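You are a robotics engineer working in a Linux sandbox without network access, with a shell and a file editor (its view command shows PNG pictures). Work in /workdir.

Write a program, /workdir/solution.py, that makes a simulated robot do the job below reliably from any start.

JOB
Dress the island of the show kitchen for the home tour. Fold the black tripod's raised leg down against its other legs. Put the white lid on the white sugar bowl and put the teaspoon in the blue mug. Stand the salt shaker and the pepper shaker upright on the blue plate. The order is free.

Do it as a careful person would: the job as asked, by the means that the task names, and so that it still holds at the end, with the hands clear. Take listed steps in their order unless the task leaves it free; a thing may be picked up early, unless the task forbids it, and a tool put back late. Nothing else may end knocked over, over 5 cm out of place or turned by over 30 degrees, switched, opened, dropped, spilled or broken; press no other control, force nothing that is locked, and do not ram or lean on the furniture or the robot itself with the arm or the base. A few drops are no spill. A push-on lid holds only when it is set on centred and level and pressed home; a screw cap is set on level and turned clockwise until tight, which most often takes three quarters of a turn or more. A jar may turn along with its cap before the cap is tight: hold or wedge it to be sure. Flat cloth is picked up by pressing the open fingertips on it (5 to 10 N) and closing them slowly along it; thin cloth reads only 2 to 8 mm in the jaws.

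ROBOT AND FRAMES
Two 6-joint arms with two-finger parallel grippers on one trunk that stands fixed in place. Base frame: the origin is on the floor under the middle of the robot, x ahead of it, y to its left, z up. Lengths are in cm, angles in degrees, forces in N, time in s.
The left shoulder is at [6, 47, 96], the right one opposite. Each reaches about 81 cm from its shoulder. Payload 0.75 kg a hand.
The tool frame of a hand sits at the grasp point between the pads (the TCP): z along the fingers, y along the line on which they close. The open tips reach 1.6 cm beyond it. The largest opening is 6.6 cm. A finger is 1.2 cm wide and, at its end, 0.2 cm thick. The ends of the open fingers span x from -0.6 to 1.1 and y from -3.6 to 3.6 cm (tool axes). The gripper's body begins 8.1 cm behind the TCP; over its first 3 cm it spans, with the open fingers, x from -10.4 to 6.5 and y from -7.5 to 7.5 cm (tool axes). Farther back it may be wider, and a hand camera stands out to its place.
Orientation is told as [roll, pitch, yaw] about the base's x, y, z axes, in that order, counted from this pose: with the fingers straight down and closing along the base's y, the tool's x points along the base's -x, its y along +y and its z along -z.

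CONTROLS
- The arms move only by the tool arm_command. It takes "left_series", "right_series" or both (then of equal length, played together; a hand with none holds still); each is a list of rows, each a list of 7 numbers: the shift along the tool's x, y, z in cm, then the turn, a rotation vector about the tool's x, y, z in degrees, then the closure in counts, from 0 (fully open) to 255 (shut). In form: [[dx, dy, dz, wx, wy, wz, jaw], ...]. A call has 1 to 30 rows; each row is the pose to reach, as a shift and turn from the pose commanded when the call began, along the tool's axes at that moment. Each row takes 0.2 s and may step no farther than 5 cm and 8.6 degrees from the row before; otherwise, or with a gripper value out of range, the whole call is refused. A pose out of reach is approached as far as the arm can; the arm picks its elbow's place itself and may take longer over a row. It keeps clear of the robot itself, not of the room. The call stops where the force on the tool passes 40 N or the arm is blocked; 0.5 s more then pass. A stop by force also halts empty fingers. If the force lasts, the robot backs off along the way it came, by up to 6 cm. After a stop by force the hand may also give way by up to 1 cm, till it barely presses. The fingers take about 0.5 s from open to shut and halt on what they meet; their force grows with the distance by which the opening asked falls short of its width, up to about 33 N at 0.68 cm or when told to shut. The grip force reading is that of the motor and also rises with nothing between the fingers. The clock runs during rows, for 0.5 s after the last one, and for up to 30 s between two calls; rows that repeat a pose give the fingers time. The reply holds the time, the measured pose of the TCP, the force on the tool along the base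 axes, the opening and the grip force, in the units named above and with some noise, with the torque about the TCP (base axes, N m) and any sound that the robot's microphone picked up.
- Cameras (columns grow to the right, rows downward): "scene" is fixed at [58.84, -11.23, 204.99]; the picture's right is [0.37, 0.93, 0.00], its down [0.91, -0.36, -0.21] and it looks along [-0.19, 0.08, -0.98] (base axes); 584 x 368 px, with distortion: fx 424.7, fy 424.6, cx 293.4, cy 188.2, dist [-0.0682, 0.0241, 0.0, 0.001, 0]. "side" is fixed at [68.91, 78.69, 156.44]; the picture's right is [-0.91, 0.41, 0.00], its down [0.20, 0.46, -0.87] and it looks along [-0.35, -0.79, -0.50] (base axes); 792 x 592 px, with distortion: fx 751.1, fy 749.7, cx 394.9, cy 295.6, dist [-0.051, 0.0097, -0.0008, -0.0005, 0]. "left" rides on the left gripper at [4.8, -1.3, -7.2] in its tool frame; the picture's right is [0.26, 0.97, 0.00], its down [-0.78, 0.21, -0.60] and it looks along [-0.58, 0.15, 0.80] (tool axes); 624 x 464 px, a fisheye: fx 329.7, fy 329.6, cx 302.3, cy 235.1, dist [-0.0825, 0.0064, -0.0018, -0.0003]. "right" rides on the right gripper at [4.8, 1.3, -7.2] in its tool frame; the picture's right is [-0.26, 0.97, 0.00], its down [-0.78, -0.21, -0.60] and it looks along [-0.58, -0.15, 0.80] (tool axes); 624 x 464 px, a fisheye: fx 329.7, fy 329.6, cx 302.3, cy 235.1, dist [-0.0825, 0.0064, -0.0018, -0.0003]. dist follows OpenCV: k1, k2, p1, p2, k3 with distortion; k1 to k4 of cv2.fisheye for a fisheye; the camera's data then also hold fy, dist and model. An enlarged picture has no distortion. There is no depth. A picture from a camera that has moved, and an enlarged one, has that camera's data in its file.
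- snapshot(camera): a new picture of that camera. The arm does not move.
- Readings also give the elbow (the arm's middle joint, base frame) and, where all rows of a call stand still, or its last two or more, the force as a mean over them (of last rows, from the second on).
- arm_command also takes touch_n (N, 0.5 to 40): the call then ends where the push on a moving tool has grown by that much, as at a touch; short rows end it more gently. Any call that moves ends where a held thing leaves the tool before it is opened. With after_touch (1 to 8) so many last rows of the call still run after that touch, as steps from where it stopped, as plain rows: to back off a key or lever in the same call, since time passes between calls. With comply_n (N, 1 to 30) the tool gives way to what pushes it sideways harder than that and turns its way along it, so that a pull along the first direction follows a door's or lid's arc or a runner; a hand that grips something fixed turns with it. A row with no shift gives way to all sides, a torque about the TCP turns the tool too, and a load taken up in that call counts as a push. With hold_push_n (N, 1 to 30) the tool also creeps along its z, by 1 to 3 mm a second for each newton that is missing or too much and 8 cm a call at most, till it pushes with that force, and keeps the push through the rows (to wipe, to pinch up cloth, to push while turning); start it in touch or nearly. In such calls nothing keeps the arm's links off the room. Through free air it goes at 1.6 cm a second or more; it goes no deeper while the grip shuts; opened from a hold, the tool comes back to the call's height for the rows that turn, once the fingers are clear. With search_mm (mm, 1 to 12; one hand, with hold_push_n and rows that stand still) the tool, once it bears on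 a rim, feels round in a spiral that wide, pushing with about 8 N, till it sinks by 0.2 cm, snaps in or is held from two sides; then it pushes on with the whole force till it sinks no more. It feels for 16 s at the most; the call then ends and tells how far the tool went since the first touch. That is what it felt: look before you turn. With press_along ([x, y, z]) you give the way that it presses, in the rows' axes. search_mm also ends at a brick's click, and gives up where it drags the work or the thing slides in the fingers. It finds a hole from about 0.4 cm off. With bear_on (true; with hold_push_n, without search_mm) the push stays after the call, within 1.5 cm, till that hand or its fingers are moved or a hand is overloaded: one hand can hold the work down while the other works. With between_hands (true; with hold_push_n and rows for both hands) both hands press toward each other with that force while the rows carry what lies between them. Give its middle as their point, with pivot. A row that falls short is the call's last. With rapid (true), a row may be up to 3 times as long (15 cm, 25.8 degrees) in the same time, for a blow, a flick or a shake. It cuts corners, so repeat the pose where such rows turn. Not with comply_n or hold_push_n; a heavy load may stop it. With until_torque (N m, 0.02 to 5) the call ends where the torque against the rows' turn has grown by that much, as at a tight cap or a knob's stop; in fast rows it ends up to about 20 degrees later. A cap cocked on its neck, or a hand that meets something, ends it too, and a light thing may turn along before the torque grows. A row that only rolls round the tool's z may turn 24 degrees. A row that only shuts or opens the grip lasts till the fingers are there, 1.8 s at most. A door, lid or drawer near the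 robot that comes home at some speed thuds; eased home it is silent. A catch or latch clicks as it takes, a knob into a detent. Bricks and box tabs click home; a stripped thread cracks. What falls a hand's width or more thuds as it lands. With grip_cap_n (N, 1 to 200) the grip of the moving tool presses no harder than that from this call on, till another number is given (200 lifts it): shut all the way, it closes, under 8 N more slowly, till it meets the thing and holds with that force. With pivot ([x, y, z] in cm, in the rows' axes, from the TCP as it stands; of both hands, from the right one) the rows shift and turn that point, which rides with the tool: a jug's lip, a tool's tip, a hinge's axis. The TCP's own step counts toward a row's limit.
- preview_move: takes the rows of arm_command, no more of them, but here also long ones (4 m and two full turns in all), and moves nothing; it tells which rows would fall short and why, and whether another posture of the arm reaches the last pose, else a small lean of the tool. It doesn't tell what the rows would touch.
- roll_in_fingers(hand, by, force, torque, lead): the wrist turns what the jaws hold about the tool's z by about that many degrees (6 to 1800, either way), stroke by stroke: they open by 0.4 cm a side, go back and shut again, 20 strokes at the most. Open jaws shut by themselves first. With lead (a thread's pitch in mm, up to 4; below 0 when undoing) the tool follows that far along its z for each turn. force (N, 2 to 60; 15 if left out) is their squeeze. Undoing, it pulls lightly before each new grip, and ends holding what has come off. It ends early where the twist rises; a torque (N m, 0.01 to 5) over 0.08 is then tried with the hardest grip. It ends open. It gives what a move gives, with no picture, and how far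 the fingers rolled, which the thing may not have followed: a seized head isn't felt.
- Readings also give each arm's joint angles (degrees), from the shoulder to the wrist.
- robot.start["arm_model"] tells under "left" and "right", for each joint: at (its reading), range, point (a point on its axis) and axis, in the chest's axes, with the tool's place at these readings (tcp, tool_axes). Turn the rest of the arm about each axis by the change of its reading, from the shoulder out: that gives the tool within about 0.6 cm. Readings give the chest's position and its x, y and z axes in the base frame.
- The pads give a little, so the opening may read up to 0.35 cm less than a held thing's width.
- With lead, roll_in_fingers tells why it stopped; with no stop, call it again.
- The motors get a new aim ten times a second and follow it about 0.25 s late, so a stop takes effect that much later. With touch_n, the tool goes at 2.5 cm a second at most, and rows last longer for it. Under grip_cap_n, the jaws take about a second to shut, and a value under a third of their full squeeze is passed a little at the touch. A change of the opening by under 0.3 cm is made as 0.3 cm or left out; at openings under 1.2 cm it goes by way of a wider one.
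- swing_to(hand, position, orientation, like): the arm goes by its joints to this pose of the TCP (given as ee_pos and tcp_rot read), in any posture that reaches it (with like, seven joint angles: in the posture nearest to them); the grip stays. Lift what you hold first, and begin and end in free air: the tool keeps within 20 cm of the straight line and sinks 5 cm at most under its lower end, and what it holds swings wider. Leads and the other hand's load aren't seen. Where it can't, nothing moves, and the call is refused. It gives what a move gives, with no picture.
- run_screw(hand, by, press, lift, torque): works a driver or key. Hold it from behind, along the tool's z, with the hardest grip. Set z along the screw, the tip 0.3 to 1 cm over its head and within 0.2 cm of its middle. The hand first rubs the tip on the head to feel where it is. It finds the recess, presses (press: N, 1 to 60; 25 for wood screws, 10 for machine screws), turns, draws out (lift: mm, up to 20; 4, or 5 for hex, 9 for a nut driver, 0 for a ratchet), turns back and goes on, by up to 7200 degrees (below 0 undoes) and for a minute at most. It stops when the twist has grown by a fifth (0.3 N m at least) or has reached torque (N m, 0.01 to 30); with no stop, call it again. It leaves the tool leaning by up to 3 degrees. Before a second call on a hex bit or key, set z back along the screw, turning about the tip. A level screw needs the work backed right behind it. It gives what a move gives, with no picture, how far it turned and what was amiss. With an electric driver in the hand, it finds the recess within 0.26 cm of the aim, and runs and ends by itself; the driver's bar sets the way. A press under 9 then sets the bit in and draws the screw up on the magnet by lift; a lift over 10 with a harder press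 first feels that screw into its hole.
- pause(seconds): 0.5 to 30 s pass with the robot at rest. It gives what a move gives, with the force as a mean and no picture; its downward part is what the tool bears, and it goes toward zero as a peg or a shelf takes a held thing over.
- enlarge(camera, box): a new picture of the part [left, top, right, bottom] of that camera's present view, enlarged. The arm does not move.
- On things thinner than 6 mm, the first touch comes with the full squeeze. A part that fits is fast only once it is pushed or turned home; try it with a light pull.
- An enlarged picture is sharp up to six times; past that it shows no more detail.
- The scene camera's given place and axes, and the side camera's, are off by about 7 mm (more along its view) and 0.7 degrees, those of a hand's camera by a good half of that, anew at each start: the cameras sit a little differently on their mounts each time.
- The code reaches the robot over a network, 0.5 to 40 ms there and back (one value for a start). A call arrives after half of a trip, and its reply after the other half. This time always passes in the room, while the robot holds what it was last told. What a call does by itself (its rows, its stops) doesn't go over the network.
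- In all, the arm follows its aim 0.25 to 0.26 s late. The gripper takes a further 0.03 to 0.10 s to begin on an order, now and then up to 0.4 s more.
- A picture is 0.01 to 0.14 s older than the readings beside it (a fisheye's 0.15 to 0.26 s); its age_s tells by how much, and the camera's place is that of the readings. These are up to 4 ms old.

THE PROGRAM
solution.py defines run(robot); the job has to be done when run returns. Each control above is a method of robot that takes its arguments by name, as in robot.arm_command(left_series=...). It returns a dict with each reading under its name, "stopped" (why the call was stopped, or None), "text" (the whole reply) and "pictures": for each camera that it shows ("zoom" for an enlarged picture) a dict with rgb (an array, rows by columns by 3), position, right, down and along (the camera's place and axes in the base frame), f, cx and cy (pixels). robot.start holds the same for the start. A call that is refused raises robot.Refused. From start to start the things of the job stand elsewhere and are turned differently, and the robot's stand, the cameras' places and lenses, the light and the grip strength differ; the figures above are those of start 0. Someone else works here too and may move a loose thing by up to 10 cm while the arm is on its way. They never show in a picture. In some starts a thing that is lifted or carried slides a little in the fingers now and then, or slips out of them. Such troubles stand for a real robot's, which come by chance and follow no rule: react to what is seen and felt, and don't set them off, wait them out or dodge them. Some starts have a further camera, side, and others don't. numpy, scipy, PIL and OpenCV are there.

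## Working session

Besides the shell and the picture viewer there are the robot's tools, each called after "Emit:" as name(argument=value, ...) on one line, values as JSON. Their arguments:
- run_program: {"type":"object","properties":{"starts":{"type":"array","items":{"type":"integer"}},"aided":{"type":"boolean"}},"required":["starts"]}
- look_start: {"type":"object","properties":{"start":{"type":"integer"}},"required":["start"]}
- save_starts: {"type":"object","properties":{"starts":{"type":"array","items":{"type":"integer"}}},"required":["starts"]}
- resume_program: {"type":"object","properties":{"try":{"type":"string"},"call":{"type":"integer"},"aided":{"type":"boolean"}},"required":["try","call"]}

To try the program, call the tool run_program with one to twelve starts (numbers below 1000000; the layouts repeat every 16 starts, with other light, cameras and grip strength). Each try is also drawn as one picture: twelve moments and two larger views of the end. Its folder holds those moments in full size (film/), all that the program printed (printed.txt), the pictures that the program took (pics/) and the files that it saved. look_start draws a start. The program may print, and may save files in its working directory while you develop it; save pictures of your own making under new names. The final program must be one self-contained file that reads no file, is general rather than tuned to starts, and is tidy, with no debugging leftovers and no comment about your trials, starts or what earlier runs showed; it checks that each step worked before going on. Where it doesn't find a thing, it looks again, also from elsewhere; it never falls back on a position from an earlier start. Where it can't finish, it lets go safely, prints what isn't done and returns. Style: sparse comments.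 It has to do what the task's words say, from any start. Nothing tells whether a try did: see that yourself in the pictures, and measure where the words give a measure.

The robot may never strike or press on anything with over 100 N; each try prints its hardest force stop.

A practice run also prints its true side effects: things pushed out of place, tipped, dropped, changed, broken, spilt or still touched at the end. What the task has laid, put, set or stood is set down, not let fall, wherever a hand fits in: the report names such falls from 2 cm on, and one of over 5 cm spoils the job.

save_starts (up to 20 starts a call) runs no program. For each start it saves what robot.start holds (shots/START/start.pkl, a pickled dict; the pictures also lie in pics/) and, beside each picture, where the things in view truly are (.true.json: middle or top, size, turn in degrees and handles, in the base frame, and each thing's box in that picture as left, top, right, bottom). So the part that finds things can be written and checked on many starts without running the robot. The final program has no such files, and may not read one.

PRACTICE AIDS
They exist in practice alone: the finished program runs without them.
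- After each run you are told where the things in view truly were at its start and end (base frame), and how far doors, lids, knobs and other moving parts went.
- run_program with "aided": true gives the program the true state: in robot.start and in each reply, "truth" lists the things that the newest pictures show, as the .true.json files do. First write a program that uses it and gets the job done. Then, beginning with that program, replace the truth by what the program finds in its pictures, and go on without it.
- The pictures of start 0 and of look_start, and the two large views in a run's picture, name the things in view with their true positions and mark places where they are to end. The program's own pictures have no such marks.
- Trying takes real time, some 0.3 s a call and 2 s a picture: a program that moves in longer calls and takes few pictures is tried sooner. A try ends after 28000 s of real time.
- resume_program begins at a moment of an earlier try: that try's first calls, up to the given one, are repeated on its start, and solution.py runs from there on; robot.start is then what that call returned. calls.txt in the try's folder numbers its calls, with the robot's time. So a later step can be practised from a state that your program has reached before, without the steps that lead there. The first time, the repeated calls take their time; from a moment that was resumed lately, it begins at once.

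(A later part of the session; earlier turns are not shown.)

View /tmp/a_017_start35.png

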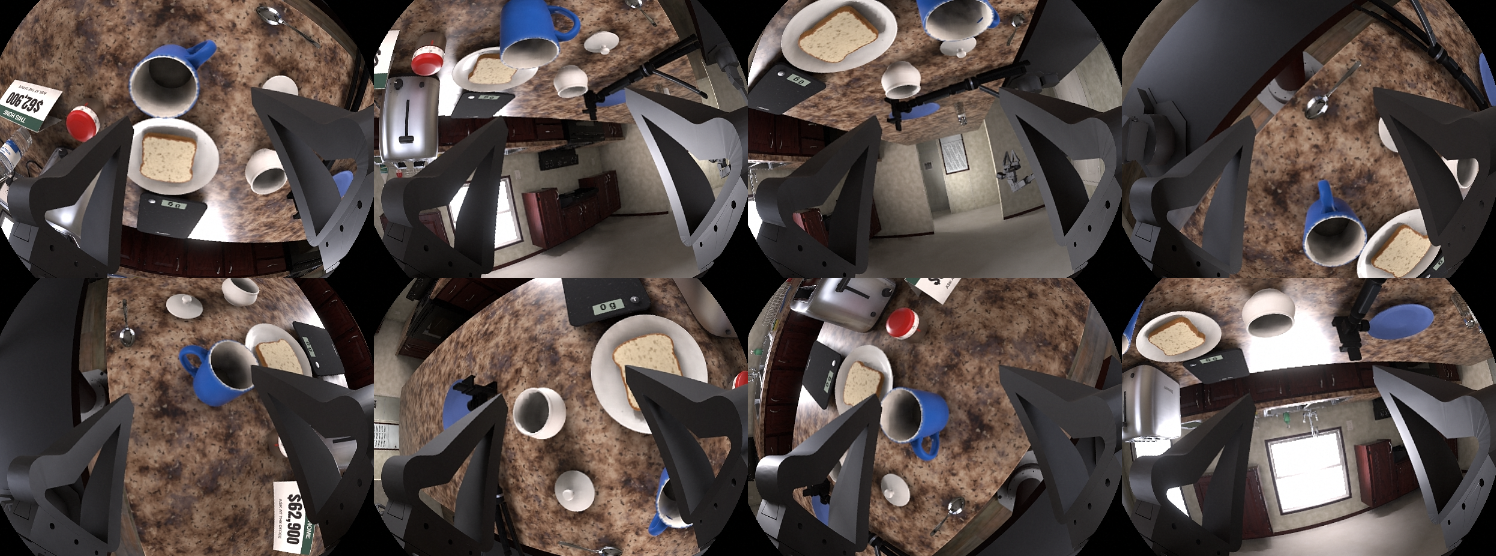

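```bash
cd /workdir/dev; wc -l src/*; cat build.sh; cat src/10_geometry* src/15_shapes*
```

```text
  313 src/10_geometry.py
  246 src/15_shapes.py
  280 src/20_arm.py
  126 src/30_route.py
  224 src/40_survey.py
  287 src/50_plan.py
  399 src/60_job.py
 1875 total
#!/bin/bash
cd /workdir; cat dev/src/[0-9]*.py "$@" > solution.py; python -c "import solution"
"""Dress the island: fold the tripod's leg, lid on the bowl, spoon in the mug, shakers on the plate.

The overhead camera maps the counter and finds the things. Each hand camera is located on that
map by the counter's grain, which calibrates the arm. Lengths are in cm, angles in degrees.
"""
import collections
import contextlib
import copy
import functools
import itertools
import math
from dataclasses import dataclass, field, replace

import cv2
import numpy as np
from scipy import fft, ndimage
from scipy.optimize import least_squares
from scipy.spatial.distance import cdist
from scipy.spatial.transform import Rotation
from scipy.stats import qmc

TOP = 91.5
UP = np.array([0.0, 0.0, 1.0])
FINGERS_DOWN = np.diag([-1.0, 1.0, -1.0])


class Trouble(Exception):
    """A step did not go as planned; the caller looks again and starts it anew."""


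class Moved(Trouble):
    """A thing is not where it was last seen."""


# A picture that cannot be evaluated ends a step in the same way.
MISHAPS = (Trouble, ValueError, IndexError, cv2.error)


@contextlib.contextmanager
def reported():
    try:
        yield
    except MISHAPS as mishap:
        print(f"Going on although {mishap}")


# ---------------------------------------------------------------- geometry

def rot_x(angle):
    c, s = math.cos(math.radians(angle)), math.sin(math.radians(angle))
    return np.array([[1, 0, 0], [0, c, -s], [0, s, c]])


def rot_y(angle):
    c, s = math.cos(math.radians(angle)), math.sin(math.radians(angle))
    return np.array([[c, 0, s], [0, 1, 0], [-s, 0, c]])


def rot_z(angle):
    c, s = math.cos(math.radians(angle)), math.sin(math.radians(angle))
    return np.array([[c, -s, 0], [s, c, 0], [0, 0, 1]])


def from_rotvec(vector):
    return cv2.Rodrigues(np.radians(np.asarray(vector, float)))[0]


def to_rotvec(matrix):
    return Rotation.from_matrix(matrix).as_rotvec(degrees=True)


def norm(vector):
    return np.linalg.norm(vector, axis=-1)


def unit(vector):
    return vector / (norm(vector)[..., None] + 1e-12)


def heading(vector):
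    return math.degrees(math.atan2(vector[1], vector[0]))


def angle_between(a, b):
    return math.degrees(math.acos(np.clip(unit(a) @ unit(b), -1, 1)))


@dataclass
class Pose:
    p: np.ndarray
    R: np.ndarray = field(default_factory=lambda: np.eye(3))

    def __matmul__(self, other):
        return Pose(self.p + self.R @ other.p, self.R @ other.R)

    def inverse(self):
        return Pose(-self.R.T @ self.p, self.R.T)

    def apply(self, points):
        return np.asarray(points) @ self.R.T + self.p

    def shifted(self, by):
        return Pose(self.p + by, self.R)

    def nudged(self, by):
        """Shifted by by[:3] and turned about its own origin by the rotation vector by[3:]."""
        return Pose(self.p + by[:3], from_rotvec(by[3:]) @ self.R)

    def towards(self, other, share):
        return self.nudged(share * np.r_[other.p - self.p, to_rotvec(other.R @ self.R.T)])


def hand_axes(azimuth, tilt, roll=0.0):
    """Tool axes with the fingers leaning by tilt from straight down toward azimuth."""
    return rot_z(azimuth) @ rot_y(-tilt) @ FINGERS_DOWN @ rot_z(roll)


def meet_plane(origin, rays, height):
    return origin + rays * ((height - origin[2]) / np.minimum(rays[..., 2:], -0.02))


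def robust_fit(residual, start, scales, prior=None, rounds=3, anchor=None):
    """Gauss-Newton with Cauchy weights on the rows of residual(x); prior holds x near the anchor."""
    x = np.array(start, float)
    anchor = x.copy() if anchor is None else anchor
    stiffness = np.diag(1 / np.square(np.full(len(x), 100.0) if prior is None else prior))
    for scale in np.repeat(scales, rounds):
        r = residual(x)
        jacobian = np.stack([(residual(x + step) - r) / 1e-3 for step in 1e-3 * np.eye(len(x))], -1)
        weight = 1 / np.sqrt(scale ** 2 + np.square(r).sum(1))
        a = (jacobian * weight[:, None, None]).reshape(-1, len(x))
        b = (r * weight[:, None]).ravel()
        x = x - np.linalg.solve(a.T @ a + stiffness, a.T @ b + stiffness @ (x - anchor))
    return x


# ---------------------------------------------------------------- pictures

class View:
    """A picture with its lens and pose."""

    def __init__(self, picture):
        u, _, v = np.linalg.svd(np.array([picture[k] for k in ("right", "down", "along")], float).T)
        self.pose = Pose(np.array(picture["position"], float), u @ v)
        self.focal = np.array([picture["f"], picture.get("fy", picture["f"])], float)
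        self.centre = np.array([picture["cx"], picture["cy"]], float)
        self.fisheye = picture.get("model") == "fisheye"
        self.dist = np.array(picture.get("dist", np.zeros(5)), float)
        self.rgb = picture["rgb"]

    def placed(self, pose):
        other = copy.copy(self)
        other.pose = pose
        return other

    def ideal(self, focal, centre):
        """The same camera with a lens that does not distort."""
        other = copy.copy(self)
        other.focal, other.centre, other.dist, other.fisheye = np.full(2, focal), centre, np.zeros(5), False
        return other

    def project(self, points):
        x, y, z = np.moveaxis((np.asarray(points) - self.pose.p) @ self.pose.R, -1, 0)
        k = self.dist
        if self.fisheye:
            r = np.hypot(x, y) + 1e-9
            t = np.minimum(np.arctan2(r, z), 1.7)
            gain = t * np.polyval([k[3], k[2], k[1], k[0], 1], t * t) / r
            u, v = x * gain, y * gain
        else:
            x, y = x / np.maximum(z, 0.1), y / np.maximum(z, 0.1)
            r2 = np.minimum(x * x + y * y, 2.0)
            gain = np.polyval([k[4], k[1], k[0], 1], r2)
            u = x * gain + 2 * k[2] * x * y + k[3] * (r2 + 2 * x * x)
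            v = y * gain + 2 * k[3] * x * y + k[2] * (r2 + 2 * y * y)
        return np.stack([u, v], -1) * self.focal + self.centre

    def shows(self, pixels, margin=2):
        height, width = self.rgb.shape[:2]
        inside = ((pixels >= margin) & (pixels < [width - 1 - margin, height - 1 - margin])).all(-1)
        if self.fisheye:
            inside &= norm(pixels - [width / 2, height / 2]) < 0.48 * width - margin
        return inside

    def sample(self, points):
        """The colours at a grid of points in the room, and where they are in the picture."""
        pixels = self.project(points).astype(np.float32)
        colours = cv2.remap(self.rgb, pixels[..., 0], pixels[..., 1], cv2.INTER_LINEAR)
        return colours, self.shows(pixels) & colours.any(-1)


class Grid:
    """A level raster over the counter: rows run along x, columns along y."""

    def __init__(self, step, low=(16.0, -76.0), high=(96.0, 80.0)):
        self.step, self.low = step, np.array(low, float)
        self.shape = tuple(np.round((np.array(high) - low) / step).astype(int))

    def points(self, height):
        return self.at(np.moveaxis(np.indices(self.shape), 0, -1), height)

    def at(self, cells, height):
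        flat = self.low + np.asarray(cells) * self.step
        return np.concatenate([flat, np.full(flat.shape[:-1] + (1,), height)], -1)

    def cells(self, points):
        return np.round((np.asarray(points)[..., :2] - self.low) / self.step).astype(int)


def blur(image, sigma):
    return cv2.GaussianBlur(image.astype(np.float32), (0, 0), sigma)


def overhead_mosaic(robot):
    """One sharp picture of the counter, joined from enlargements of the overhead camera."""
    whole = View(robot.snapshot(camera="scene")["pictures"]["scene"])
    height, width = whole.rgb.shape[:2]
    focal = (whole.pose.p[2] - TOP) / 0.095
    zoom = focal / whole.focal[0]
    mosaic = whole.ideal(focal, 1.08 * zoom * whole.centre)
    size = (int(1.08 * zoom * width), int(1.08 * zoom * height))
    rays = (np.moveaxis(np.indices(size[::-1])[::-1], 0, -1) - mosaic.centre) / focal
    rays = np.dstack([rays, np.ones(size[::-1])]) @ whole.pose.R.T
    coarse, seen = whole.sample(whole.pose.p + 100 * rays)
    total, weights = 1e-3 * coarse * seen[..., None], np.full(size[::-1], 1e-3)

    counter = whole.project(Grid(4.0, (26, -62), (88, 66)).points(TOP)).reshape(-1, 2)
    span = np.array([width, height]) / zoom
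    starts = [np.linspace(0, full - part, math.ceil(zoom * 1.06)) for full, part in zip((width, height), span)]
    for corner in map(np.array, itertools.product(*starts)):
        if ((counter > corner) & (counter < corner + span)).all(1).sum() < 3:
            continue
        box = [float(v) for v in (*corner, *(corner + span))]
        tile = View(robot.enlarge(camera="scene", box=box)["pictures"]["zoom"])
        scale = focal / tile.focal[0]
        warp = np.c_[scale * np.eye(2), mosaic.centre - scale * tile.centre]
        feather = ndimage.distance_transform_cdt(np.pad(np.ones(tile.rgb.shape[:2], bool)[2:-2, 2:-2], 2))
        weight = cv2.warpAffine(np.minimum(feather, 12).astype(np.float32), warp, size)
        colours = cv2.warpAffine(tile.rgb, warp, size, flags=cv2.INTER_CUBIC)
        both = (weight > 1) & seen & (colours.max(-1) < 240) & (coarse.max(-1) < 240)
        if both.sum() > 500:
            gain = coarse[both].mean(0) / colours[both].mean(0)
            total += colours * gain * weight[..., None]
            weights += weight
    mosaic.rgb = np.clip(total / weights[..., None] + 0.5, 0, 255).astype(np.uint8)
    return mosaic


class GrainMap:
    """The counter's grain as seen from above; a hand camera is located by matching it."""

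    def __init__(self, mosaic):
        self.levels = {step: self.grain(mosaic, Grid(step))[0] for step in (0.2, 0.1)}

    @staticmethod
    def grain(view, grid):
        colours, seen = view.sample(grid.points(TOP))
        light = np.log(colours.mean(-1) + 12) * seen
        fine, broad = (blur(light, s) / (blur(seen, s) + 1e-6) for s in (1.2, 8))
        return (fine - broad) * seen, seen

    def matches(self, view, step, search, half=14):
        """Rays of the camera (its own axes) and the points of the counter that they show."""
        reference, whole = self.levels[step], Grid(step)
        radius = min(40.0, 3.6 * (view.pose.p[2] - TOP))
        border = half + search
        low = np.maximum(whole.cells(view.pose.p - radius), search)
        high = np.minimum(whole.cells(view.pose.p + radius), np.array(whole.shape) - search)
        if (high - low < 4 * half).any():
            return np.zeros((0, 3)), np.zeros((0, 3))
        image, seen = self.grain(view, Grid(step, whole.low + low * step, whole.low + high * step))
        complete = ndimage.minimum_filter(seen, 2 * half + 1, mode="constant")
        stride = int(np.clip(radius / step / 18, 7, 20))
        sources, targets = [], []
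        for i, j in np.argwhere(complete[::stride, ::stride]) * stride:
            cell = low + (i, j)
            patch = image[i - half:i + half + 1, j - half:j + half + 1]
            if norm(whole.at(cell, TOP)[:2] - view.pose.p[:2]) > radius or patch.std() < 0.015:
                continue
            area = reference[cell[0] - border:cell[0] + border + 1, cell[1] - border:cell[1] + border + 1]
            score = cv2.matchTemplate(area, patch, cv2.TM_CCOEFF_NORMED)
            _, best, _, (b, a) = cv2.minMaxLoc(score)
            if best > 0.55 and 0 < min(a, b) and max(a, b) < 2 * search:
                peak = [peak_offset(*score[a - 1:a + 2, b]) + a, peak_offset(*score[a, b - 1:b + 2]) + b]
                sources.append(cell)
                targets.append(cell + peak - search)
        sources, targets = (whole.at(np.reshape(c, (-1, 2)), TOP) for c in (sources, targets))
        return unit((sources - view.pose.p) @ view.pose.R), targets

    def locate(self, view, rough):
        """The matches that agree on one pose of the camera, or None."""
        stages = [(0.2, 32, (3, 1.5, 0.7, 0.3)), (0.2, 8, (0.7, 0.3))] if rough else []
        for step, search, scales in stages + [(0.1, 8, (0.4, 0.15)), (0.1, 3, (0.1, 0.06))]:
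            rays, points = self.matches(view, step, search)
            if len(rays) < 15:
                return None

            def misses(change):
                pose = view.pose.nudged(change)
                return (meet_plane(pose.p, rays @ pose.R.T, TOP) - points)[:, :2]

            change = robust_fit(misses, np.zeros(6), scales, prior=[2, 2, 2, 5, 5, 5])
            agree = norm(misses(change)) < 0.12
            view = view.placed(view.pose.nudged(change))
        if agree.sum() < 25 or agree.mean() < 0.65:
            return None
        keep = np.flatnonzero(agree)
        keep = keep[np.linspace(0, len(keep) - 1, min(len(keep), 60)).astype(int)]
        return rays[keep], points[keep]


def peak_offset(before, peak, after):
    return 0.5 * (before - after) / np.minimum(before - 2 * peak + after, -1e-9)


# ---------------------------------------------------------------- shapes and their outlines

def lathe(*profile, axes=np.eye(3)):
    """Convex slices of a round body, from (radius, height) pairs."""
    turn = np.radians(np.arange(0, 360, 7.5))
    rings = [np.c_[r * np.cos(turn), r * np.sin(turn), np.full(len(turn), z)] @ axes.T for r, z in profile]
    return [np.r_[a, b] for a, b in zip(rings, rings[1:])]


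def bar(*stations):
    """Convex pieces of a bar along x, from (x, z, half width, half thickness) at each station."""
    section = np.array([(y * a, z * b) for a, b in ((1, 0.6), (0.8, 1)) for y in (-1, 1) for z in (-1, 1)])
    rings = [np.c_[np.full(8, x), section * (width, depth) + (0, z)] for x, z, width, depth in stations]
    return [np.r_[a, b] for a, b in zip(rings, rings[1:])]


def strokes(radius, height, slant):
    """Short strokes round a circle, at a slant to its radius."""
    return np.array([[rot_z(a) @ [radius, 0, height], rot_z(a + slant)[:, 0]] for a in range(0, 360, 10)])


def lines_across(places, half_width, height, count=8):
    """Strokes along y at these places along x."""
    return np.array([[(x, y, height), (0, 1, 0)] for x in places for y in np.linspace(-half_width, half_width, count)])


@dataclass
class Shape:
    """Layers of convex parts, front to back, and the tone of each layer.

    Marks and sheen are strokes (point, direction) within the outline, of which only marks are
    sharp edges. Unseen parts only stand in the way.
    """
    layers: list
    tones: tuple = ()
    round: bool = True
    marks: np.ndarray = ()
    sheen: np.ndarray = ()
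    unseen: list = field(default_factory=list)

    @property
    def parts(self):
        return [part for layer in self.layers for part in layer]

    @property
    def points(self):
        return np.concatenate(self.parts + self.unseen)


LID_SEAT, KNOB_HEIGHT = 5.8, 3.1
LID = Shape([lathe((3.85, 0.7), (3.92, 0.85), (3.82, 1.02), (2.4, 1.52), (0.68, 1.88), (0.52, 2.1), (0.52, 2.55),
                   (0.93, 2.9), (0.97, 3.15), (0.87, 3.5), (0.7, 3.6))], ("white",),
            unseen=lathe((3.28, 0), (3.32, 0.7)))
BOWL = Shape([lathe((3.5, 6.45), (3.5, 6.46)),
              lathe((2.8, 0), (2.85, 0.5), (3.6, 1.1), (4.2, 2.0), (4.45, 3.0), (4.38, 3.9), (4.08, 4.9),
                    (3.82, 5.7), (3.92, 5.95), (3.92, 6.4), (3.8, 6.5))], ("shade", "white"))
COVERED_BOWL = Shape([[part + LID_SEAT * UP for part in LID.layers[0]], BOWL.layers[1]], ("white",))

MUG_FLOOR, MUG_RIM, MUG_MOUTH = 0.7, 9.5, 3.5
MUG_HANDLE = bar((3.9, 7.8, 0.6, 0.5), (5.8, 7.9, 0.6, 0.5), (7.3, 6.3, 0.6, 1.3))
MUG = Shape([lathe((MUG_MOUTH, 9.45), (MUG_MOUTH, 9.46)),
             lathe((3.4, 0), (3.8, 0.5), *[(3.88, z) for z in np.linspace(2, MUG_RIM, 5)])], ("grey", "blue"),
            unseen=MUG_HANDLE)
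FILLED_MUG = replace(MUG, unseen=MUG_HANDLE + lathe((6.5, MUG_RIM), (6.5, 14)))

PLATE_FLOOR, PLATE_FLAT = 0.6, 5.85
PLATE = Shape([lathe((5.8, 0), (9.95, 1.8), (9.95, 2.0))], ("blue",))

SHAKER_RADIUS = 2.1
SHAKER = Shape([lathe((1.67, 6.84), (1.67, 7.84), (1.5, 8.1), (0.9, 8.66), (0.3, 8.82)),
                lathe((1.68, 3.35), (1.63, 5.2)), lathe((1.79, 0.45), (1.68, 3.35))],
               unseen=lathe((SHAKER_RADIUS, 0), (2.0, 3), (1.85, 5.8)))
# From above, a cap mirrors the room in radial sectors round a plain middle.
CAP = Shape([lathe((1.52, 8.1), (1.52, 8.11))], ("chrome",),
            sheen=np.r_[strokes(0.8, 8.55, 90), strokes(1.15, 8.35, 0), strokes(1.3, 8.2, 0)])

SPOON_HANDLE = [(x, z, width, 0.08) for x, z, width in (
    (-6.9, 0.22, 0.27), (-6.6, 0.17, 0.44), (-5.6, 0.1, 0.45), (-4, 0.32, 0.41), (-2, 0.7, 0.32), (0, 1.08, 0.24),
    (1.7, 1.3, 0.2), (2.8, 1.12, 0.26))]
SPOON_BOWL = np.concatenate(lathe((1, 0.97), (0.85, 0.5), (0.45, 0.1), (0.1, 0))) * (2.2, 1.43, 1) + (4.85, 0, 0)
SPOON = Shape([bar(*SPOON_HANDLE) + [SPOON_BOWL]], ("steel",), round=False)

# The tripod's frame lies on the counter under its hub, x toward the head.
TRIPOD_AXIS = Pose(2.9 * UP, rot_y(-2.7))
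LEG_LENGTH, LEG_BACK, LEG_ROLL = 18.2, 0.36, 9.8
LEG = Shape([bar(*[(-x, 0, 1.0, LEG_BACK) for x in np.linspace(0.5, LEG_LENGTH, 12)])], round=False)
UPPER_LEG = replace(LEG, marks=lines_across((-15.95, -3.75, -3.25), 0.4, LEG_BACK, 16))


def leg_pose(opening, roll=0.0):
    """A leg's frame on the tripod: at its hinge, y along the hinge, the leg along -x, z out of its back."""
    return TRIPOD_AXIS @ Pose(np.zeros(3), rot_x(LEG_ROLL + roll)) @ Pose(1.43 * UP, rot_y(opening))


TRIPOD_BODY = lathe((1.5, -0.2), (1.85, 0.3), (1.85, 3.0), (1.35, 3.6), *[(1.35, x) for x in np.linspace(6, 18.6, 6)],
                    (1.15, 18.9), (1.15, 20.6), (0.6, 21.3), (0.6, 22), axes=rot_y(90))
TRIPOD_HEAD = bar((22, 0, 1.5, 1.3), (25, 0, 1.5, 1.3)) + bar((25.3, 0.8, 2.2, 4.9), (28.3, 0.8, 2.2, 4.9))
TRIPOD_PANELS = lines_across((3.95, 6.65, 8.8, 16.8), 0.7, 1.4, 16)
TRIPOD = Shape([[TRIPOD_AXIS.apply(part) for part in TRIPOD_BODY + TRIPOD_HEAD]
                + [leg_pose(*leg).apply(part) for leg in ((7.7, -120), (2.2, 120)) for part in LEG.parts]],
               ("dark",), round=False, marks=np.stack([TRIPOD_AXIS.apply(TRIPOD_PANELS[:, 0]), TRIPOD_PANELS[:, 1]], 1),
               unseen=[part + (23.4, 3, 0) for part in lathe((1.6, 3), (1.6, 5.5))])


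def draw_parts(view, parts, pose, mask):
    """Fill the parts into the mask; returns the corners of each one's outline, as points and pixels."""
    pixels = view.project(pose.apply(np.concatenate(parts))).astype(np.float32)
    hulls = []
    for part, flat in zip(parts, np.split(pixels, np.cumsum([len(part) for part in parts]))):
        corners = cv2.convexHull(flat, returnPoints=False)[:, 0]
        cv2.fillConvexPoly(mask, np.round(8 * flat[corners]).astype(np.int32), 1, shift=3)
        hulls.append((part[corners], flat[corners]))
    return hulls


def disc(radius):
    return cv2.getStructuringElement(cv2.MORPH_ELLIPSE, (2 * radius + 1, 2 * radius + 1))


def pick(image, pixels):
    """The image's values at the nearest pixels."""
    columns, rows = np.moveaxis(np.round(pixels).astype(int), -1, 0)
    return image[np.clip(rows, 0, image.shape[0] - 1), np.clip(columns, 0, image.shape[1] - 1)]


class Edges:
    """A view's edges, against which shapes are fitted; hidden masks what stands in front."""

    def __init__(self, view, hidden=None):
        self.view = view
        self.hidden = np.zeros(view.rgb.shape[:2], np.uint8) if hidden is None else hidden
        light = blur(np.log(view.rgb + np.float32(25)), 0.8)
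        across, down = (cv2.Sobel(light, cv2.CV_32F, k, 1 - k, scale=1 / 8) for k in (1, 0))
        self.slopes = np.dstack([across, down])
        slope = across + 1j * down
        self.directions = np.square(slope).sum(-1) / (np.square(np.abs(slope)).sum(-1) + 0.03 ** 2)

    def without(self, parts, pose, margin=5):
        """The same edges with these parts in front of them."""
        other, mask = copy.copy(self), np.zeros_like(self.hidden)
        draw_parts(self.view, parts, pose, mask)
        other.hidden = self.hidden | cv2.dilate(mask, disc(margin))
        return other

    def outline(self, shape, pose):
        """Points on the shape's outline, in its own frame, with their normals in the picture."""
        mask, found = np.zeros_like(self.hidden), [np.zeros((0, 5))]
        for layer in shape.layers:
            for points, pixels in draw_parts(self.view, layer, pose, mask):
                spans = np.roll(pixels, -1, 0) - pixels
                ends = np.cumsum(norm(spans))
                marks = np.arange(0.5, ends[-1], 2.0)
                side = np.searchsorted(ends, marks)
                share = (1 - (ends[side] - marks) / norm(spans[side]))[:, None]
                normals = unit(spans[side][:, ::-1] * [1, -1])
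                free = pick(mask, pixels[side] + share * spans[side] + 2 * normals) == 0
                found.append(np.c_[points[side] + share * (np.roll(points, -1, 0) - points)[side], normals][free])
        points, directions = np.reshape([*shape.marks, *shape.sheen], (-1, 2, 3)).swapaxes(0, 1)
        spans = self.view.project(pose.apply(points + 0.01 * directions)) - self.view.project(pose.apply(points))
        found = np.concatenate(found + [np.c_[points, unit(spans[:, ::-1] * [1, -1])]])
        return found[:, :3], found[:, 3:]

    def visible(self, pixels):
        return self.view.shows(pixels, 4) & (pick(self.hidden, pixels) == 0)

    def shown(self, shape, pose):
        """How many points of the outline are in sight."""
        return self.visible(self.view.project(pose.apply(self.outline(shape, pose)[0]))).sum()

    def agreement(self, shape, poses, smear=0):
        """How well the edges run along the shape at each of some nearby poses: near 1 if they do, near 0 by chance."""
        points, normals = (part[::1 + smear] for part in self.outline(shape, poses[0]))
        directions = ndimage.gaussian_filter(self.directions, smear) if smear else self.directions
        pixels = self.view.project([pose.apply(points) for pose in poses])
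        along, seen = (pick(directions, pixels) * np.square(normals @ [1, -1j])).real, self.visible(pixels)
        return (along * seen).sum(-1) / np.maximum(seen.sum(-1), 80 / (1 + smear))

    def nearest_edges(self, shape, pose, reach):
        """Points of the outline, their normals, and the edges found within reach of them."""
        points, normals = self.outline(replace(shape, sheen=()), pose)
        pixels = self.view.project(pose.apply(points))
        offsets = np.arange(-1.5 * reach, 1.5 * reach + 0.1, 0.5)
        probes = (pixels[:, None] + offsets[:, None] * normals[:, None]).astype(np.float32)
        slopes = cv2.remap(self.slopes, probes[..., 0], probes[..., 1], cv2.INTER_LINEAR)
        strength = norm(np.einsum("nskc,nk->nsc", slopes.reshape(len(pixels), -1, 2, 3), normals))
        peaks = (strength[:, 1:-1] >= strength[:, :-2]) & (strength[:, 1:-1] > strength[:, 2:])
        merit = np.sqrt(strength[:, 1:-1]) * peaks * np.exp(-0.5 * np.square(offsets[1:-1] / reach))
        rows, best = np.arange(len(pixels)), merit.argmax(1) + 1
        exact = offsets[best] + 0.5 * peak_offset(*(strength[rows, best + k] for k in (-1, 0, 1)))
        edges = pixels + np.clip(exact, -2 * reach, 2 * reach)[:, None] * normals
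        clear = (merit.max(1) > 0.1) & self.visible(pixels)
        return points[clear], normals[clear], edges[clear]


def fit_score(sights, shape, pose):
    return float(np.mean([edges.agreement(shape, [pose])[0] for edges in sights]))


def refine(sights, shape, placing, start, spread):
    """The parameters near start that put the outline of placing(parameters) on the pictures' edges."""
    x = np.array(start, float)
    for reach in (3, 2, 1.5):
        found = [(edges.view, *edges.nearest_edges(shape, placing(x), reach)) for edges in sights]

        def misses(trial):
            pose = placing(trial)
            return np.concatenate([((view.project(pose.apply(points)) - edges) * normals).sum(1, keepdims=True)
                                   for view, points, normals, edges in found])

        x = robust_fit(misses, x, (reach / 2,), prior=np.asarray(spread) / 4, anchor=np.zeros(len(x)))
    return x


def ranked_trials(sights, shape, placing, centre, spread, tries, smear=0):
    samples = 2 * qmc.Halton(len(spread), scramble=False).random(tries) - 1
    trials = np.r_[[centre], centre + samples * spread]
    poses = [placing(x) for x in trials]
    return trials[np.argsort(-sum(edges.agreement(shape, poses, smear) for edges in sights))]


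def search(sights, shape, placing, spread, tries=400):
    """The best fit, and its score, of a shape whose pose is placing(parameters), these within spread of zero."""
    starts = [np.zeros(len(spread))]
    for size in (1.0, 0.35):
        starts += list(ranked_trials(sights, shape, placing, starts[-1], size * np.array(spread), tries)[1::-1])
    fits = [refine(sights, shape, placing, x, spread) for x in starts] + starts[-1:]
    return max(((x, fit_score(sights, shape, placing(x))) for x in fits), key=lambda fit: fit[1])


def wide_search(sights, shape, placing, spread, peaks=4):
    """Like search, for a spread of many pixels: the best peaks in smeared edges are searched closely."""
    spread, fits = np.array(spread, float), []
    trials = ranked_trials(sights, shape, placing, np.zeros(len(spread)), spread, 2500, smear=4)
    for _ in range(peaks):
        centre = trials[0]
        x, score = search(sights, shape, lambda x: placing(centre + x), 0.2 * spread, tries=200)
        fits.append((centre + x, score))
        trials = trials[np.abs((trials - centre) / spread).max(1) > 0.25]
    return max(fits, key=lambda fit: fit[1])


def on_counter(pose):
    """A placing that shifts a pose along the counter and, given a third parameter, turns it."""
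    return lambda x: Pose(pose.p + [x[0], x[1], 0], rot_z(sum(x[2:])) @ pose.R)
```

```bash
cd /workdir/dev; cat src/20_arm*
```

```text
# ---------------------------------------------------------------- arms

UPPER_ARM, FOREARM, HAND_LENGTH, UPPER_ARM_LEAN = 30.585, 30.0, 20.0, 11.22
WRIST_TO_TOOL = np.array([[0.0, 0, 1], [0, 1, 0], [-1, 0, 0]])
JOINT_LOW = np.array([-150, -70, 28, -150, 12, -168])
JOINT_HIGH = np.array([150, 66, 165, 150, 122, 168])
FULL_GAP = 6.6

# A joint rests short of its aim by SAG per N m of weight, give or take its friction.
SAG = np.array([0, 0.192, 0.1, 0, 0.3, 0])
FRICTION = np.array([0.18, 0.3, 0.2, 0.12, 0.15, 0.15])
FRICTION_PER_LOAD = np.array([0, 0.094, 0.043, 0, 0.15, 0])
# With the elbow straighter than this, opposed friction in shoulder and elbow reads as a collision.
STRETCHED = 54.0

# Calibration of an arm: joint offsets, bending per N m, camera mount, place of the shoulder.
CALIBRATION_PRIOR = np.r_[[1.5, 1, 1, 3, 3, 3], [0.08, 0.1, 0.3], [0.45] * 3, [0.25] * 3, [0.05] * 3]


class Arm:
    """One arm. Joints are waist, shoulder, elbow, forearm roll, wrist pitch and tool roll."""

    def __init__(self, robot, side):
        self.robot, self.side = robot, side
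        self.outward = 1 if side == "left" else -1
        self.signs = np.array([-self.outward, 1, 1, -self.outward, 1, -self.outward])
        start = robot.start
        self.shoulder = np.add(start["arm_model"][side]["point"][1], start["chest position"])
        self.calibration = np.zeros(len(CALIBRATION_PRIOR))
        self.sightings = []
        self.learned = {1: np.zeros(6), 0: np.zeros(6), -1: np.zeros(6)}
        self.senses = np.zeros(6, int)
        self.jaw, self.load = 0, None
        self.take_readings(start)
        self.aim, self.aim_known = self.chain(self.read)[0], False
        self.mount = self.aim.inverse() @ View(start["pictures"][side]).pose

    def chain(self, q):
        """Nominal tool pose, and a point on each joint's axis with its direction."""
        waist = rot_z(q[0])
        elbow = self.shoulder + waist @ rot_y(q[1] + UPPER_ARM_LEAN)[:, 2] * UPPER_ARM
        forearm = waist @ rot_y(q[1] + q[2] - 90)
        wrist = elbow + forearm[:, 0] * FOREARM
        rolled = forearm @ rot_x(q[3])
        tool = rolled @ rot_y(q[4]) @ rot_x(q[5]) @ WRIST_TO_TOOL
        points = np.array([self.shoulder, self.shoulder, elbow, wrist, wrist, wrist])
        axes = np.array([UP, waist[:, 1], waist[:, 1], forearm[:, 0], rolled[:, 1], tool[:, 2]])
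        return Pose(wrist + tool[:, 2] * HAND_LENGTH, tool), points, axes

    def solve(self, pose):
        """Nominal joints for a tool pose, elbow up; None if it is too far."""
        wrist = pose.p - pose.R[:, 2] * HAND_LENGTH - self.shoulder
        far = norm(wrist)
        if not 12 < far < UPPER_ARM + FOREARM - 0.02:
            return None
        lift = math.acos((UPPER_ARM ** 2 + far ** 2 - FOREARM ** 2) / (2 * UPPER_ARM * far))
        bend = math.acos((far ** 2 - UPPER_ARM ** 2 - FOREARM ** 2) / (2 * UPPER_ARM * FOREARM))
        shoulder = math.degrees(math.acos(wrist[2] / far) - lift) - UPPER_ARM_LEAN
        elbow = math.degrees(bend) + UPPER_ARM_LEAN
        m = (rot_z(heading(wrist)) @ rot_y(shoulder + elbow - 90)).T @ pose.R @ WRIST_TO_TOOL.T
        pitch = math.degrees(math.acos(np.clip(m[0, 0], -1, 1)))
        return np.array([heading(wrist), shoulder, elbow, heading([-m[2, 0], m[1, 0]]), pitch,
                         heading([m[0, 2], m[0, 1]])])

    def weights(self, q):
        """Torque of the arm's own weight about each joint, in N m."""
        tool, points, axes = self.chain(q)
        middles = np.array([(points[1] + points[2]) / 2, (points[2] + points[3]) / 2, points[3] + 8 * tool.R[:, 2]])
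        carried = np.array([[1, 1, 1]] * 2 + [[0, 1, 1]] + [[0, 0, 1]] * 3) * [0.8, 0.8, 0.9]
        levers = carried @ middles - carried.sum(1)[:, None] * points
        return 0.0981 * (axes[:, 1] * levers[:, 0] - axes[:, 0] * levers[:, 1])

    def joint_errors(self, q, calibration):
        return calibration[:6] + np.insert(calibration[6:9], [0, 2, 3], 0) * self.weights(q)

    def true_pose(self, read, calibration=None):
        calibration = self.calibration if calibration is None else calibration
        return self.chain(read + self.joint_errors(read, calibration))[0].shifted(calibration[15:])

    def camera_pose(self, read, calibration):
        return self.true_pose(read, calibration) @ self.mount.nudged(calibration[9:15])

    def joints_for(self, pose):
        """The readings at which the tool truly has this pose; None if it cannot get there."""
        q = self.solve(pose.shifted(-self.calibration[15:]))
        if q is None:
            return None
        q = q - self.joint_errors(q, self.calibration)
        return q if ((q > JOINT_LOW) & (q < JOINT_HIGH)).all() else None

    @property
    def pose(self):
        return self.true_pose(self.read)

    def take_readings(self, reply):
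        q = np.delete(reply[self.side + "_joint angles"], 2) * self.signs
        turn = Rotation.from_euler("xyz", reply[self.side + "_tcp_rot"], degrees=True).as_matrix() @ FINGERS_DOWN
        tool, points, axes = self.chain(q)
        jacobian = np.r_[np.radians(np.cross(axes, tool.p - points).T) / 0.015, axes.T / 0.1, np.eye(6) / 0.08]
        error = np.r_[(reply[self.side + "_ee_pos"] - tool.p) / 0.015, to_rotvec(turn @ tool.R.T) / 0.1, np.zeros(6)]
        self.read = q + np.linalg.lstsq(jacobian, error, rcond=None)[0]
        self.gap = reply[self.side + "_finger_gap"]

    def aim_for(self, q, senses):
        """The aim that brings the joints to rest at q when they get there turning in these senses."""
        load = self.weights(q)
        learned = np.array([self.learned[s][j] for j, s in enumerate(senses)])
        return q - SAG * load + senses * (FRICTION + FRICTION_PER_LOAD * np.abs(load)) + learned

    def swing(self, q):
        """A free-air move to an absolute pose, after which the commanded pose is known."""
        senses = np.sign(q - self.read).astype(int)
        aim = self.aim_for(q, senses)
        tool = self.chain(aim)[0]
        angles = Rotation.from_matrix(tool.R @ FINGERS_DOWN).as_euler("xyz", degrees=True)
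        self.command(self.robot.swing_to, hand=self.side, position=tool.p.tolist(), orientation=angles.tolist(),
                     like=np.insert(aim * self.signs, 2, 0).tolist())
        self.aim, self.aim_known, self.senses = tool, True, senses

    def command(self, control, **arguments):
        try:
            reply = control(**arguments)
        except self.robot.Refused as refusal:
            raise Trouble(f"the {self.side} arm refused: {refusal}") from refusal
        self.take_readings(reply)
        if reply["stopped"]:
            self.senses = np.zeros(6, int)
            self.aim, self.aim_known = self.chain(self.read - 0.6 * SAG * self.weights(self.read))[0], False
            if "left the tool" in reply["stopped"]:
                self.load = None
            raise Trouble(f"the {self.side} arm stopped: {reply['stopped']}")

    def send(self, aims):
        """Command a list of (tool pose, jaw) pairs, cut into rows and calls that the robot takes."""
        rows, last = [], self.aim
        for pose, jaw in aims:
            count = math.ceil(max(norm(pose.p - last.p) / 4.5, norm(to_rotvec(pose.R @ last.R.T)) / 8, 1e-9))
            rows += [(last.towards(pose, (k + 1) / count), jaw) for k in range(count)]
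            last = pose
        for part in np.array_split(np.arange(len(rows)), math.ceil(len(rows) / 30)):
            back = self.aim.inverse()
            steps = [(back @ rows[k][0], rows[k][1]) for k in part]
            series = [[*step.p.tolist(), *to_rotvec(step.R).tolist(), int(jaw)] for step, jaw in steps]
            self.jaw = rows[part[-1]][1]
            self.command(self.robot.arm_command, **{self.side + "_series": series})
            self.aim = rows[part[-1]][0]

    def follow(self, path, learn=True):
        """Drive the readings through a list of joint vectors, one a row, allowing for friction."""
        aims, last, senses = [], self.read, self.senses
        for q in path:
            turning = np.abs(q - last) > 0.02
            senses = np.where(turning, np.sign(q - last), senses).astype(int)
            if min(q[2], last[2]) < STRETCHED and senses[1] * senses[2] < 0:
                stairs, senses = self.stairs(last, q, senses)
                aims += stairs
            else:
                aims.append(self.aim_for(q, senses))
            last = q
        self.send([(self.chain(aim)[0], self.jaw) for aim in aims + aims[-1:] * 2])
        self.senses = senses
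        if learn and not self.aim_known:
            self.aim = self.chain(self.aim_for(self.read, senses))[0]
        elif learn:
            for j, sense in enumerate(senses):
                lesson = 0.7 * np.clip(last[j] - self.read[j], -0.5, 0.5) * abs(sense)
                self.learned[sense][j] = np.clip(self.learned[sense][j] + lesson, -0.8, 0.8)

    def hurry(self, path):
        """Follow a path through free air, twice as fast in its middle."""
        self.follow([q for k, q in enumerate(path) if k % 2 or not 3 <= k < len(path) - 6])

    def stairs(self, start, end, senses):
        """Turn shoulder and elbow by turns, the one that lifts the hand first, the other relaxed."""
        first, second = (1, 2) if senses[1] < 0 else (2, 1)
        count = math.ceil(max(min(abs(end - start)[1:3]), 0.01) / 0.6)
        aims = []
        for k in range(count):
            before, after = (start + (end - start) * share / count for share in (k, k + 1))
            halfway = after.copy()
            halfway[second] = before[second]
            for q, resting in ((halfway, second), (after, first)):
                state = np.where(np.arange(6) == resting, 0, senses)
                aims += [self.aim_for(q, state)] * 2
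        return aims, state

    def line(self, goal, step=1.0):
        """Joint vectors along the straight line to a pose, slowing toward its end."""
        here = self.pose
        length = max(norm(goal.p - here.p) / step, norm(to_rotvec(goal.R @ here.R.T)) / (4 * step))
        count = math.ceil(length + 1.5) if length > 0.3 else 1
        shares = 1 - np.linspace(1, 0, count + 1)[1:] ** 1.5
        path = [self.joints_for(here.towards(goal, share)) for share in shares]
        if any(q is None for q in path) or np.abs(np.diff([self.read] + path, axis=0)).max() > 40:
            raise Trouble(f"the {self.side} arm cannot move straight there")
        return path

    def move(self, goal, step=1.0, within=None, learn=True):
        """Move straight to a pose; with within, correct until the tool is that near."""
        self.follow(self.line(goal, step), learn)
        for _ in range(3 if within else 0):
            if norm(goal.p - self.pose.p) < within:
                break
            self.follow(self.line(goal), learn)

    def open_to(self, gap, rows=1):
        jaws = np.linspace(self.jaw, 255 * (1 - gap / FULL_GAP), rows + 1)[1:]
        self.send([(self.aim, round(jaw)) for jaw in jaws])

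    def picture(self):
        """A picture of the hand camera, and the readings that go with it."""
        view = View(self.robot.snapshot(camera=self.side)["pictures"][self.side])
        return view, self.solve(view.pose @ self.mount.inverse())

    def sight_errors(self, calibration, move_points=None):
        """By how much the matched rays miss their points on the counter, in standard deviations."""
        errors = []
        for read, rays, points in self.sightings:
            camera = self.camera_pose(read, calibration)
            towards = ((move_points(points) if move_points else points) - camera.p) @ camera.R
            spread = np.hypot(0.0015, 0.04 / norm(towards))
            miss = (unit(towards) - rays) / spread[:, None]
            errors.append((miss / (1 + np.square(miss).mean() / 4) ** 0.25).ravel())
        return np.concatenate(errors + [calibration / CALIBRATION_PRIOR])

    def refit(self):
        self.calibration = least_squares(self.sight_errors, self.calibration, x_scale=CALIBRATION_PRIOR, max_nfev=8).x

    def sight(self, grain, view, read, rough=False):
        """Keep what a picture shows of the counter's grain, if anything."""
        found = grain.locate(view.placed(self.camera_pose(read, self.calibration)), rough)
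        if found:
            self.sightings.append((read, *found))
        return found is not None

    def look(self, grain):
        """A new picture at the camera's true pose; it also refines the calibration."""
        view, read = self.picture()
        if self.sight(grain, view, read):
            self.refit()
        return view.placed(self.camera_pose(read, self.calibration))


def calibrate_overhead(arms, given, mapped):
    """Fit the overhead camera's pose, near the given one, together with both arms.

    The arms' sightings refer to a map that was made with the camera at mapped.
    """
    prior = np.array([0.5, 0.5, 1.0, 0.5, 0.5, 0.5])

    def mover(change):
        pose = given.nudged(change)
        return lambda points: meet_plane(pose.p, (points - mapped.p) @ mapped.R @ pose.R.T, TOP)

    def errors(x):
        parts = [arm.sight_errors(c, mover(x[:6])) for arm, c in zip(arms, np.split(x[6:], len(arms)))]
        return np.concatenate(parts + [x[:6] / prior])

    start = np.concatenate([mapped.p - given.p, to_rotvec(mapped.R @ given.R.T)] + [arm.calibration for arm in arms])
    x = least_squares(errors, start, x_scale=np.r_[prior, np.tile(CALIBRATION_PRIOR, len(arms))], max_nfev=15).x
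    for arm, calibration in zip(arms, np.split(x[6:], len(arms))):
        arm.calibration = calibration
        arm.sightings = [(read, rays, mover(x[:6])(points)) for read, rays, points in arm.sightings]
    return given.nudged(x[:6])


def calibrate(arms, mosaic, pictures):
    """Match each arm's pictures roughly, then all anew from the joint fit; returns the overhead camera's pose."""
    pose = mosaic.pose
    for rough in (True, False):
        grain = GrainMap(mosaic.placed(pose))
        for arm, its_pictures in zip(arms, pictures):
            arm.sightings = []
            for view, read in its_pictures:
                if arm.sight(grain, view, read, rough) and rough:
                    arm.refit()
        pose = calibrate_overhead(arms, mosaic.pose, pose)
    return pose
```

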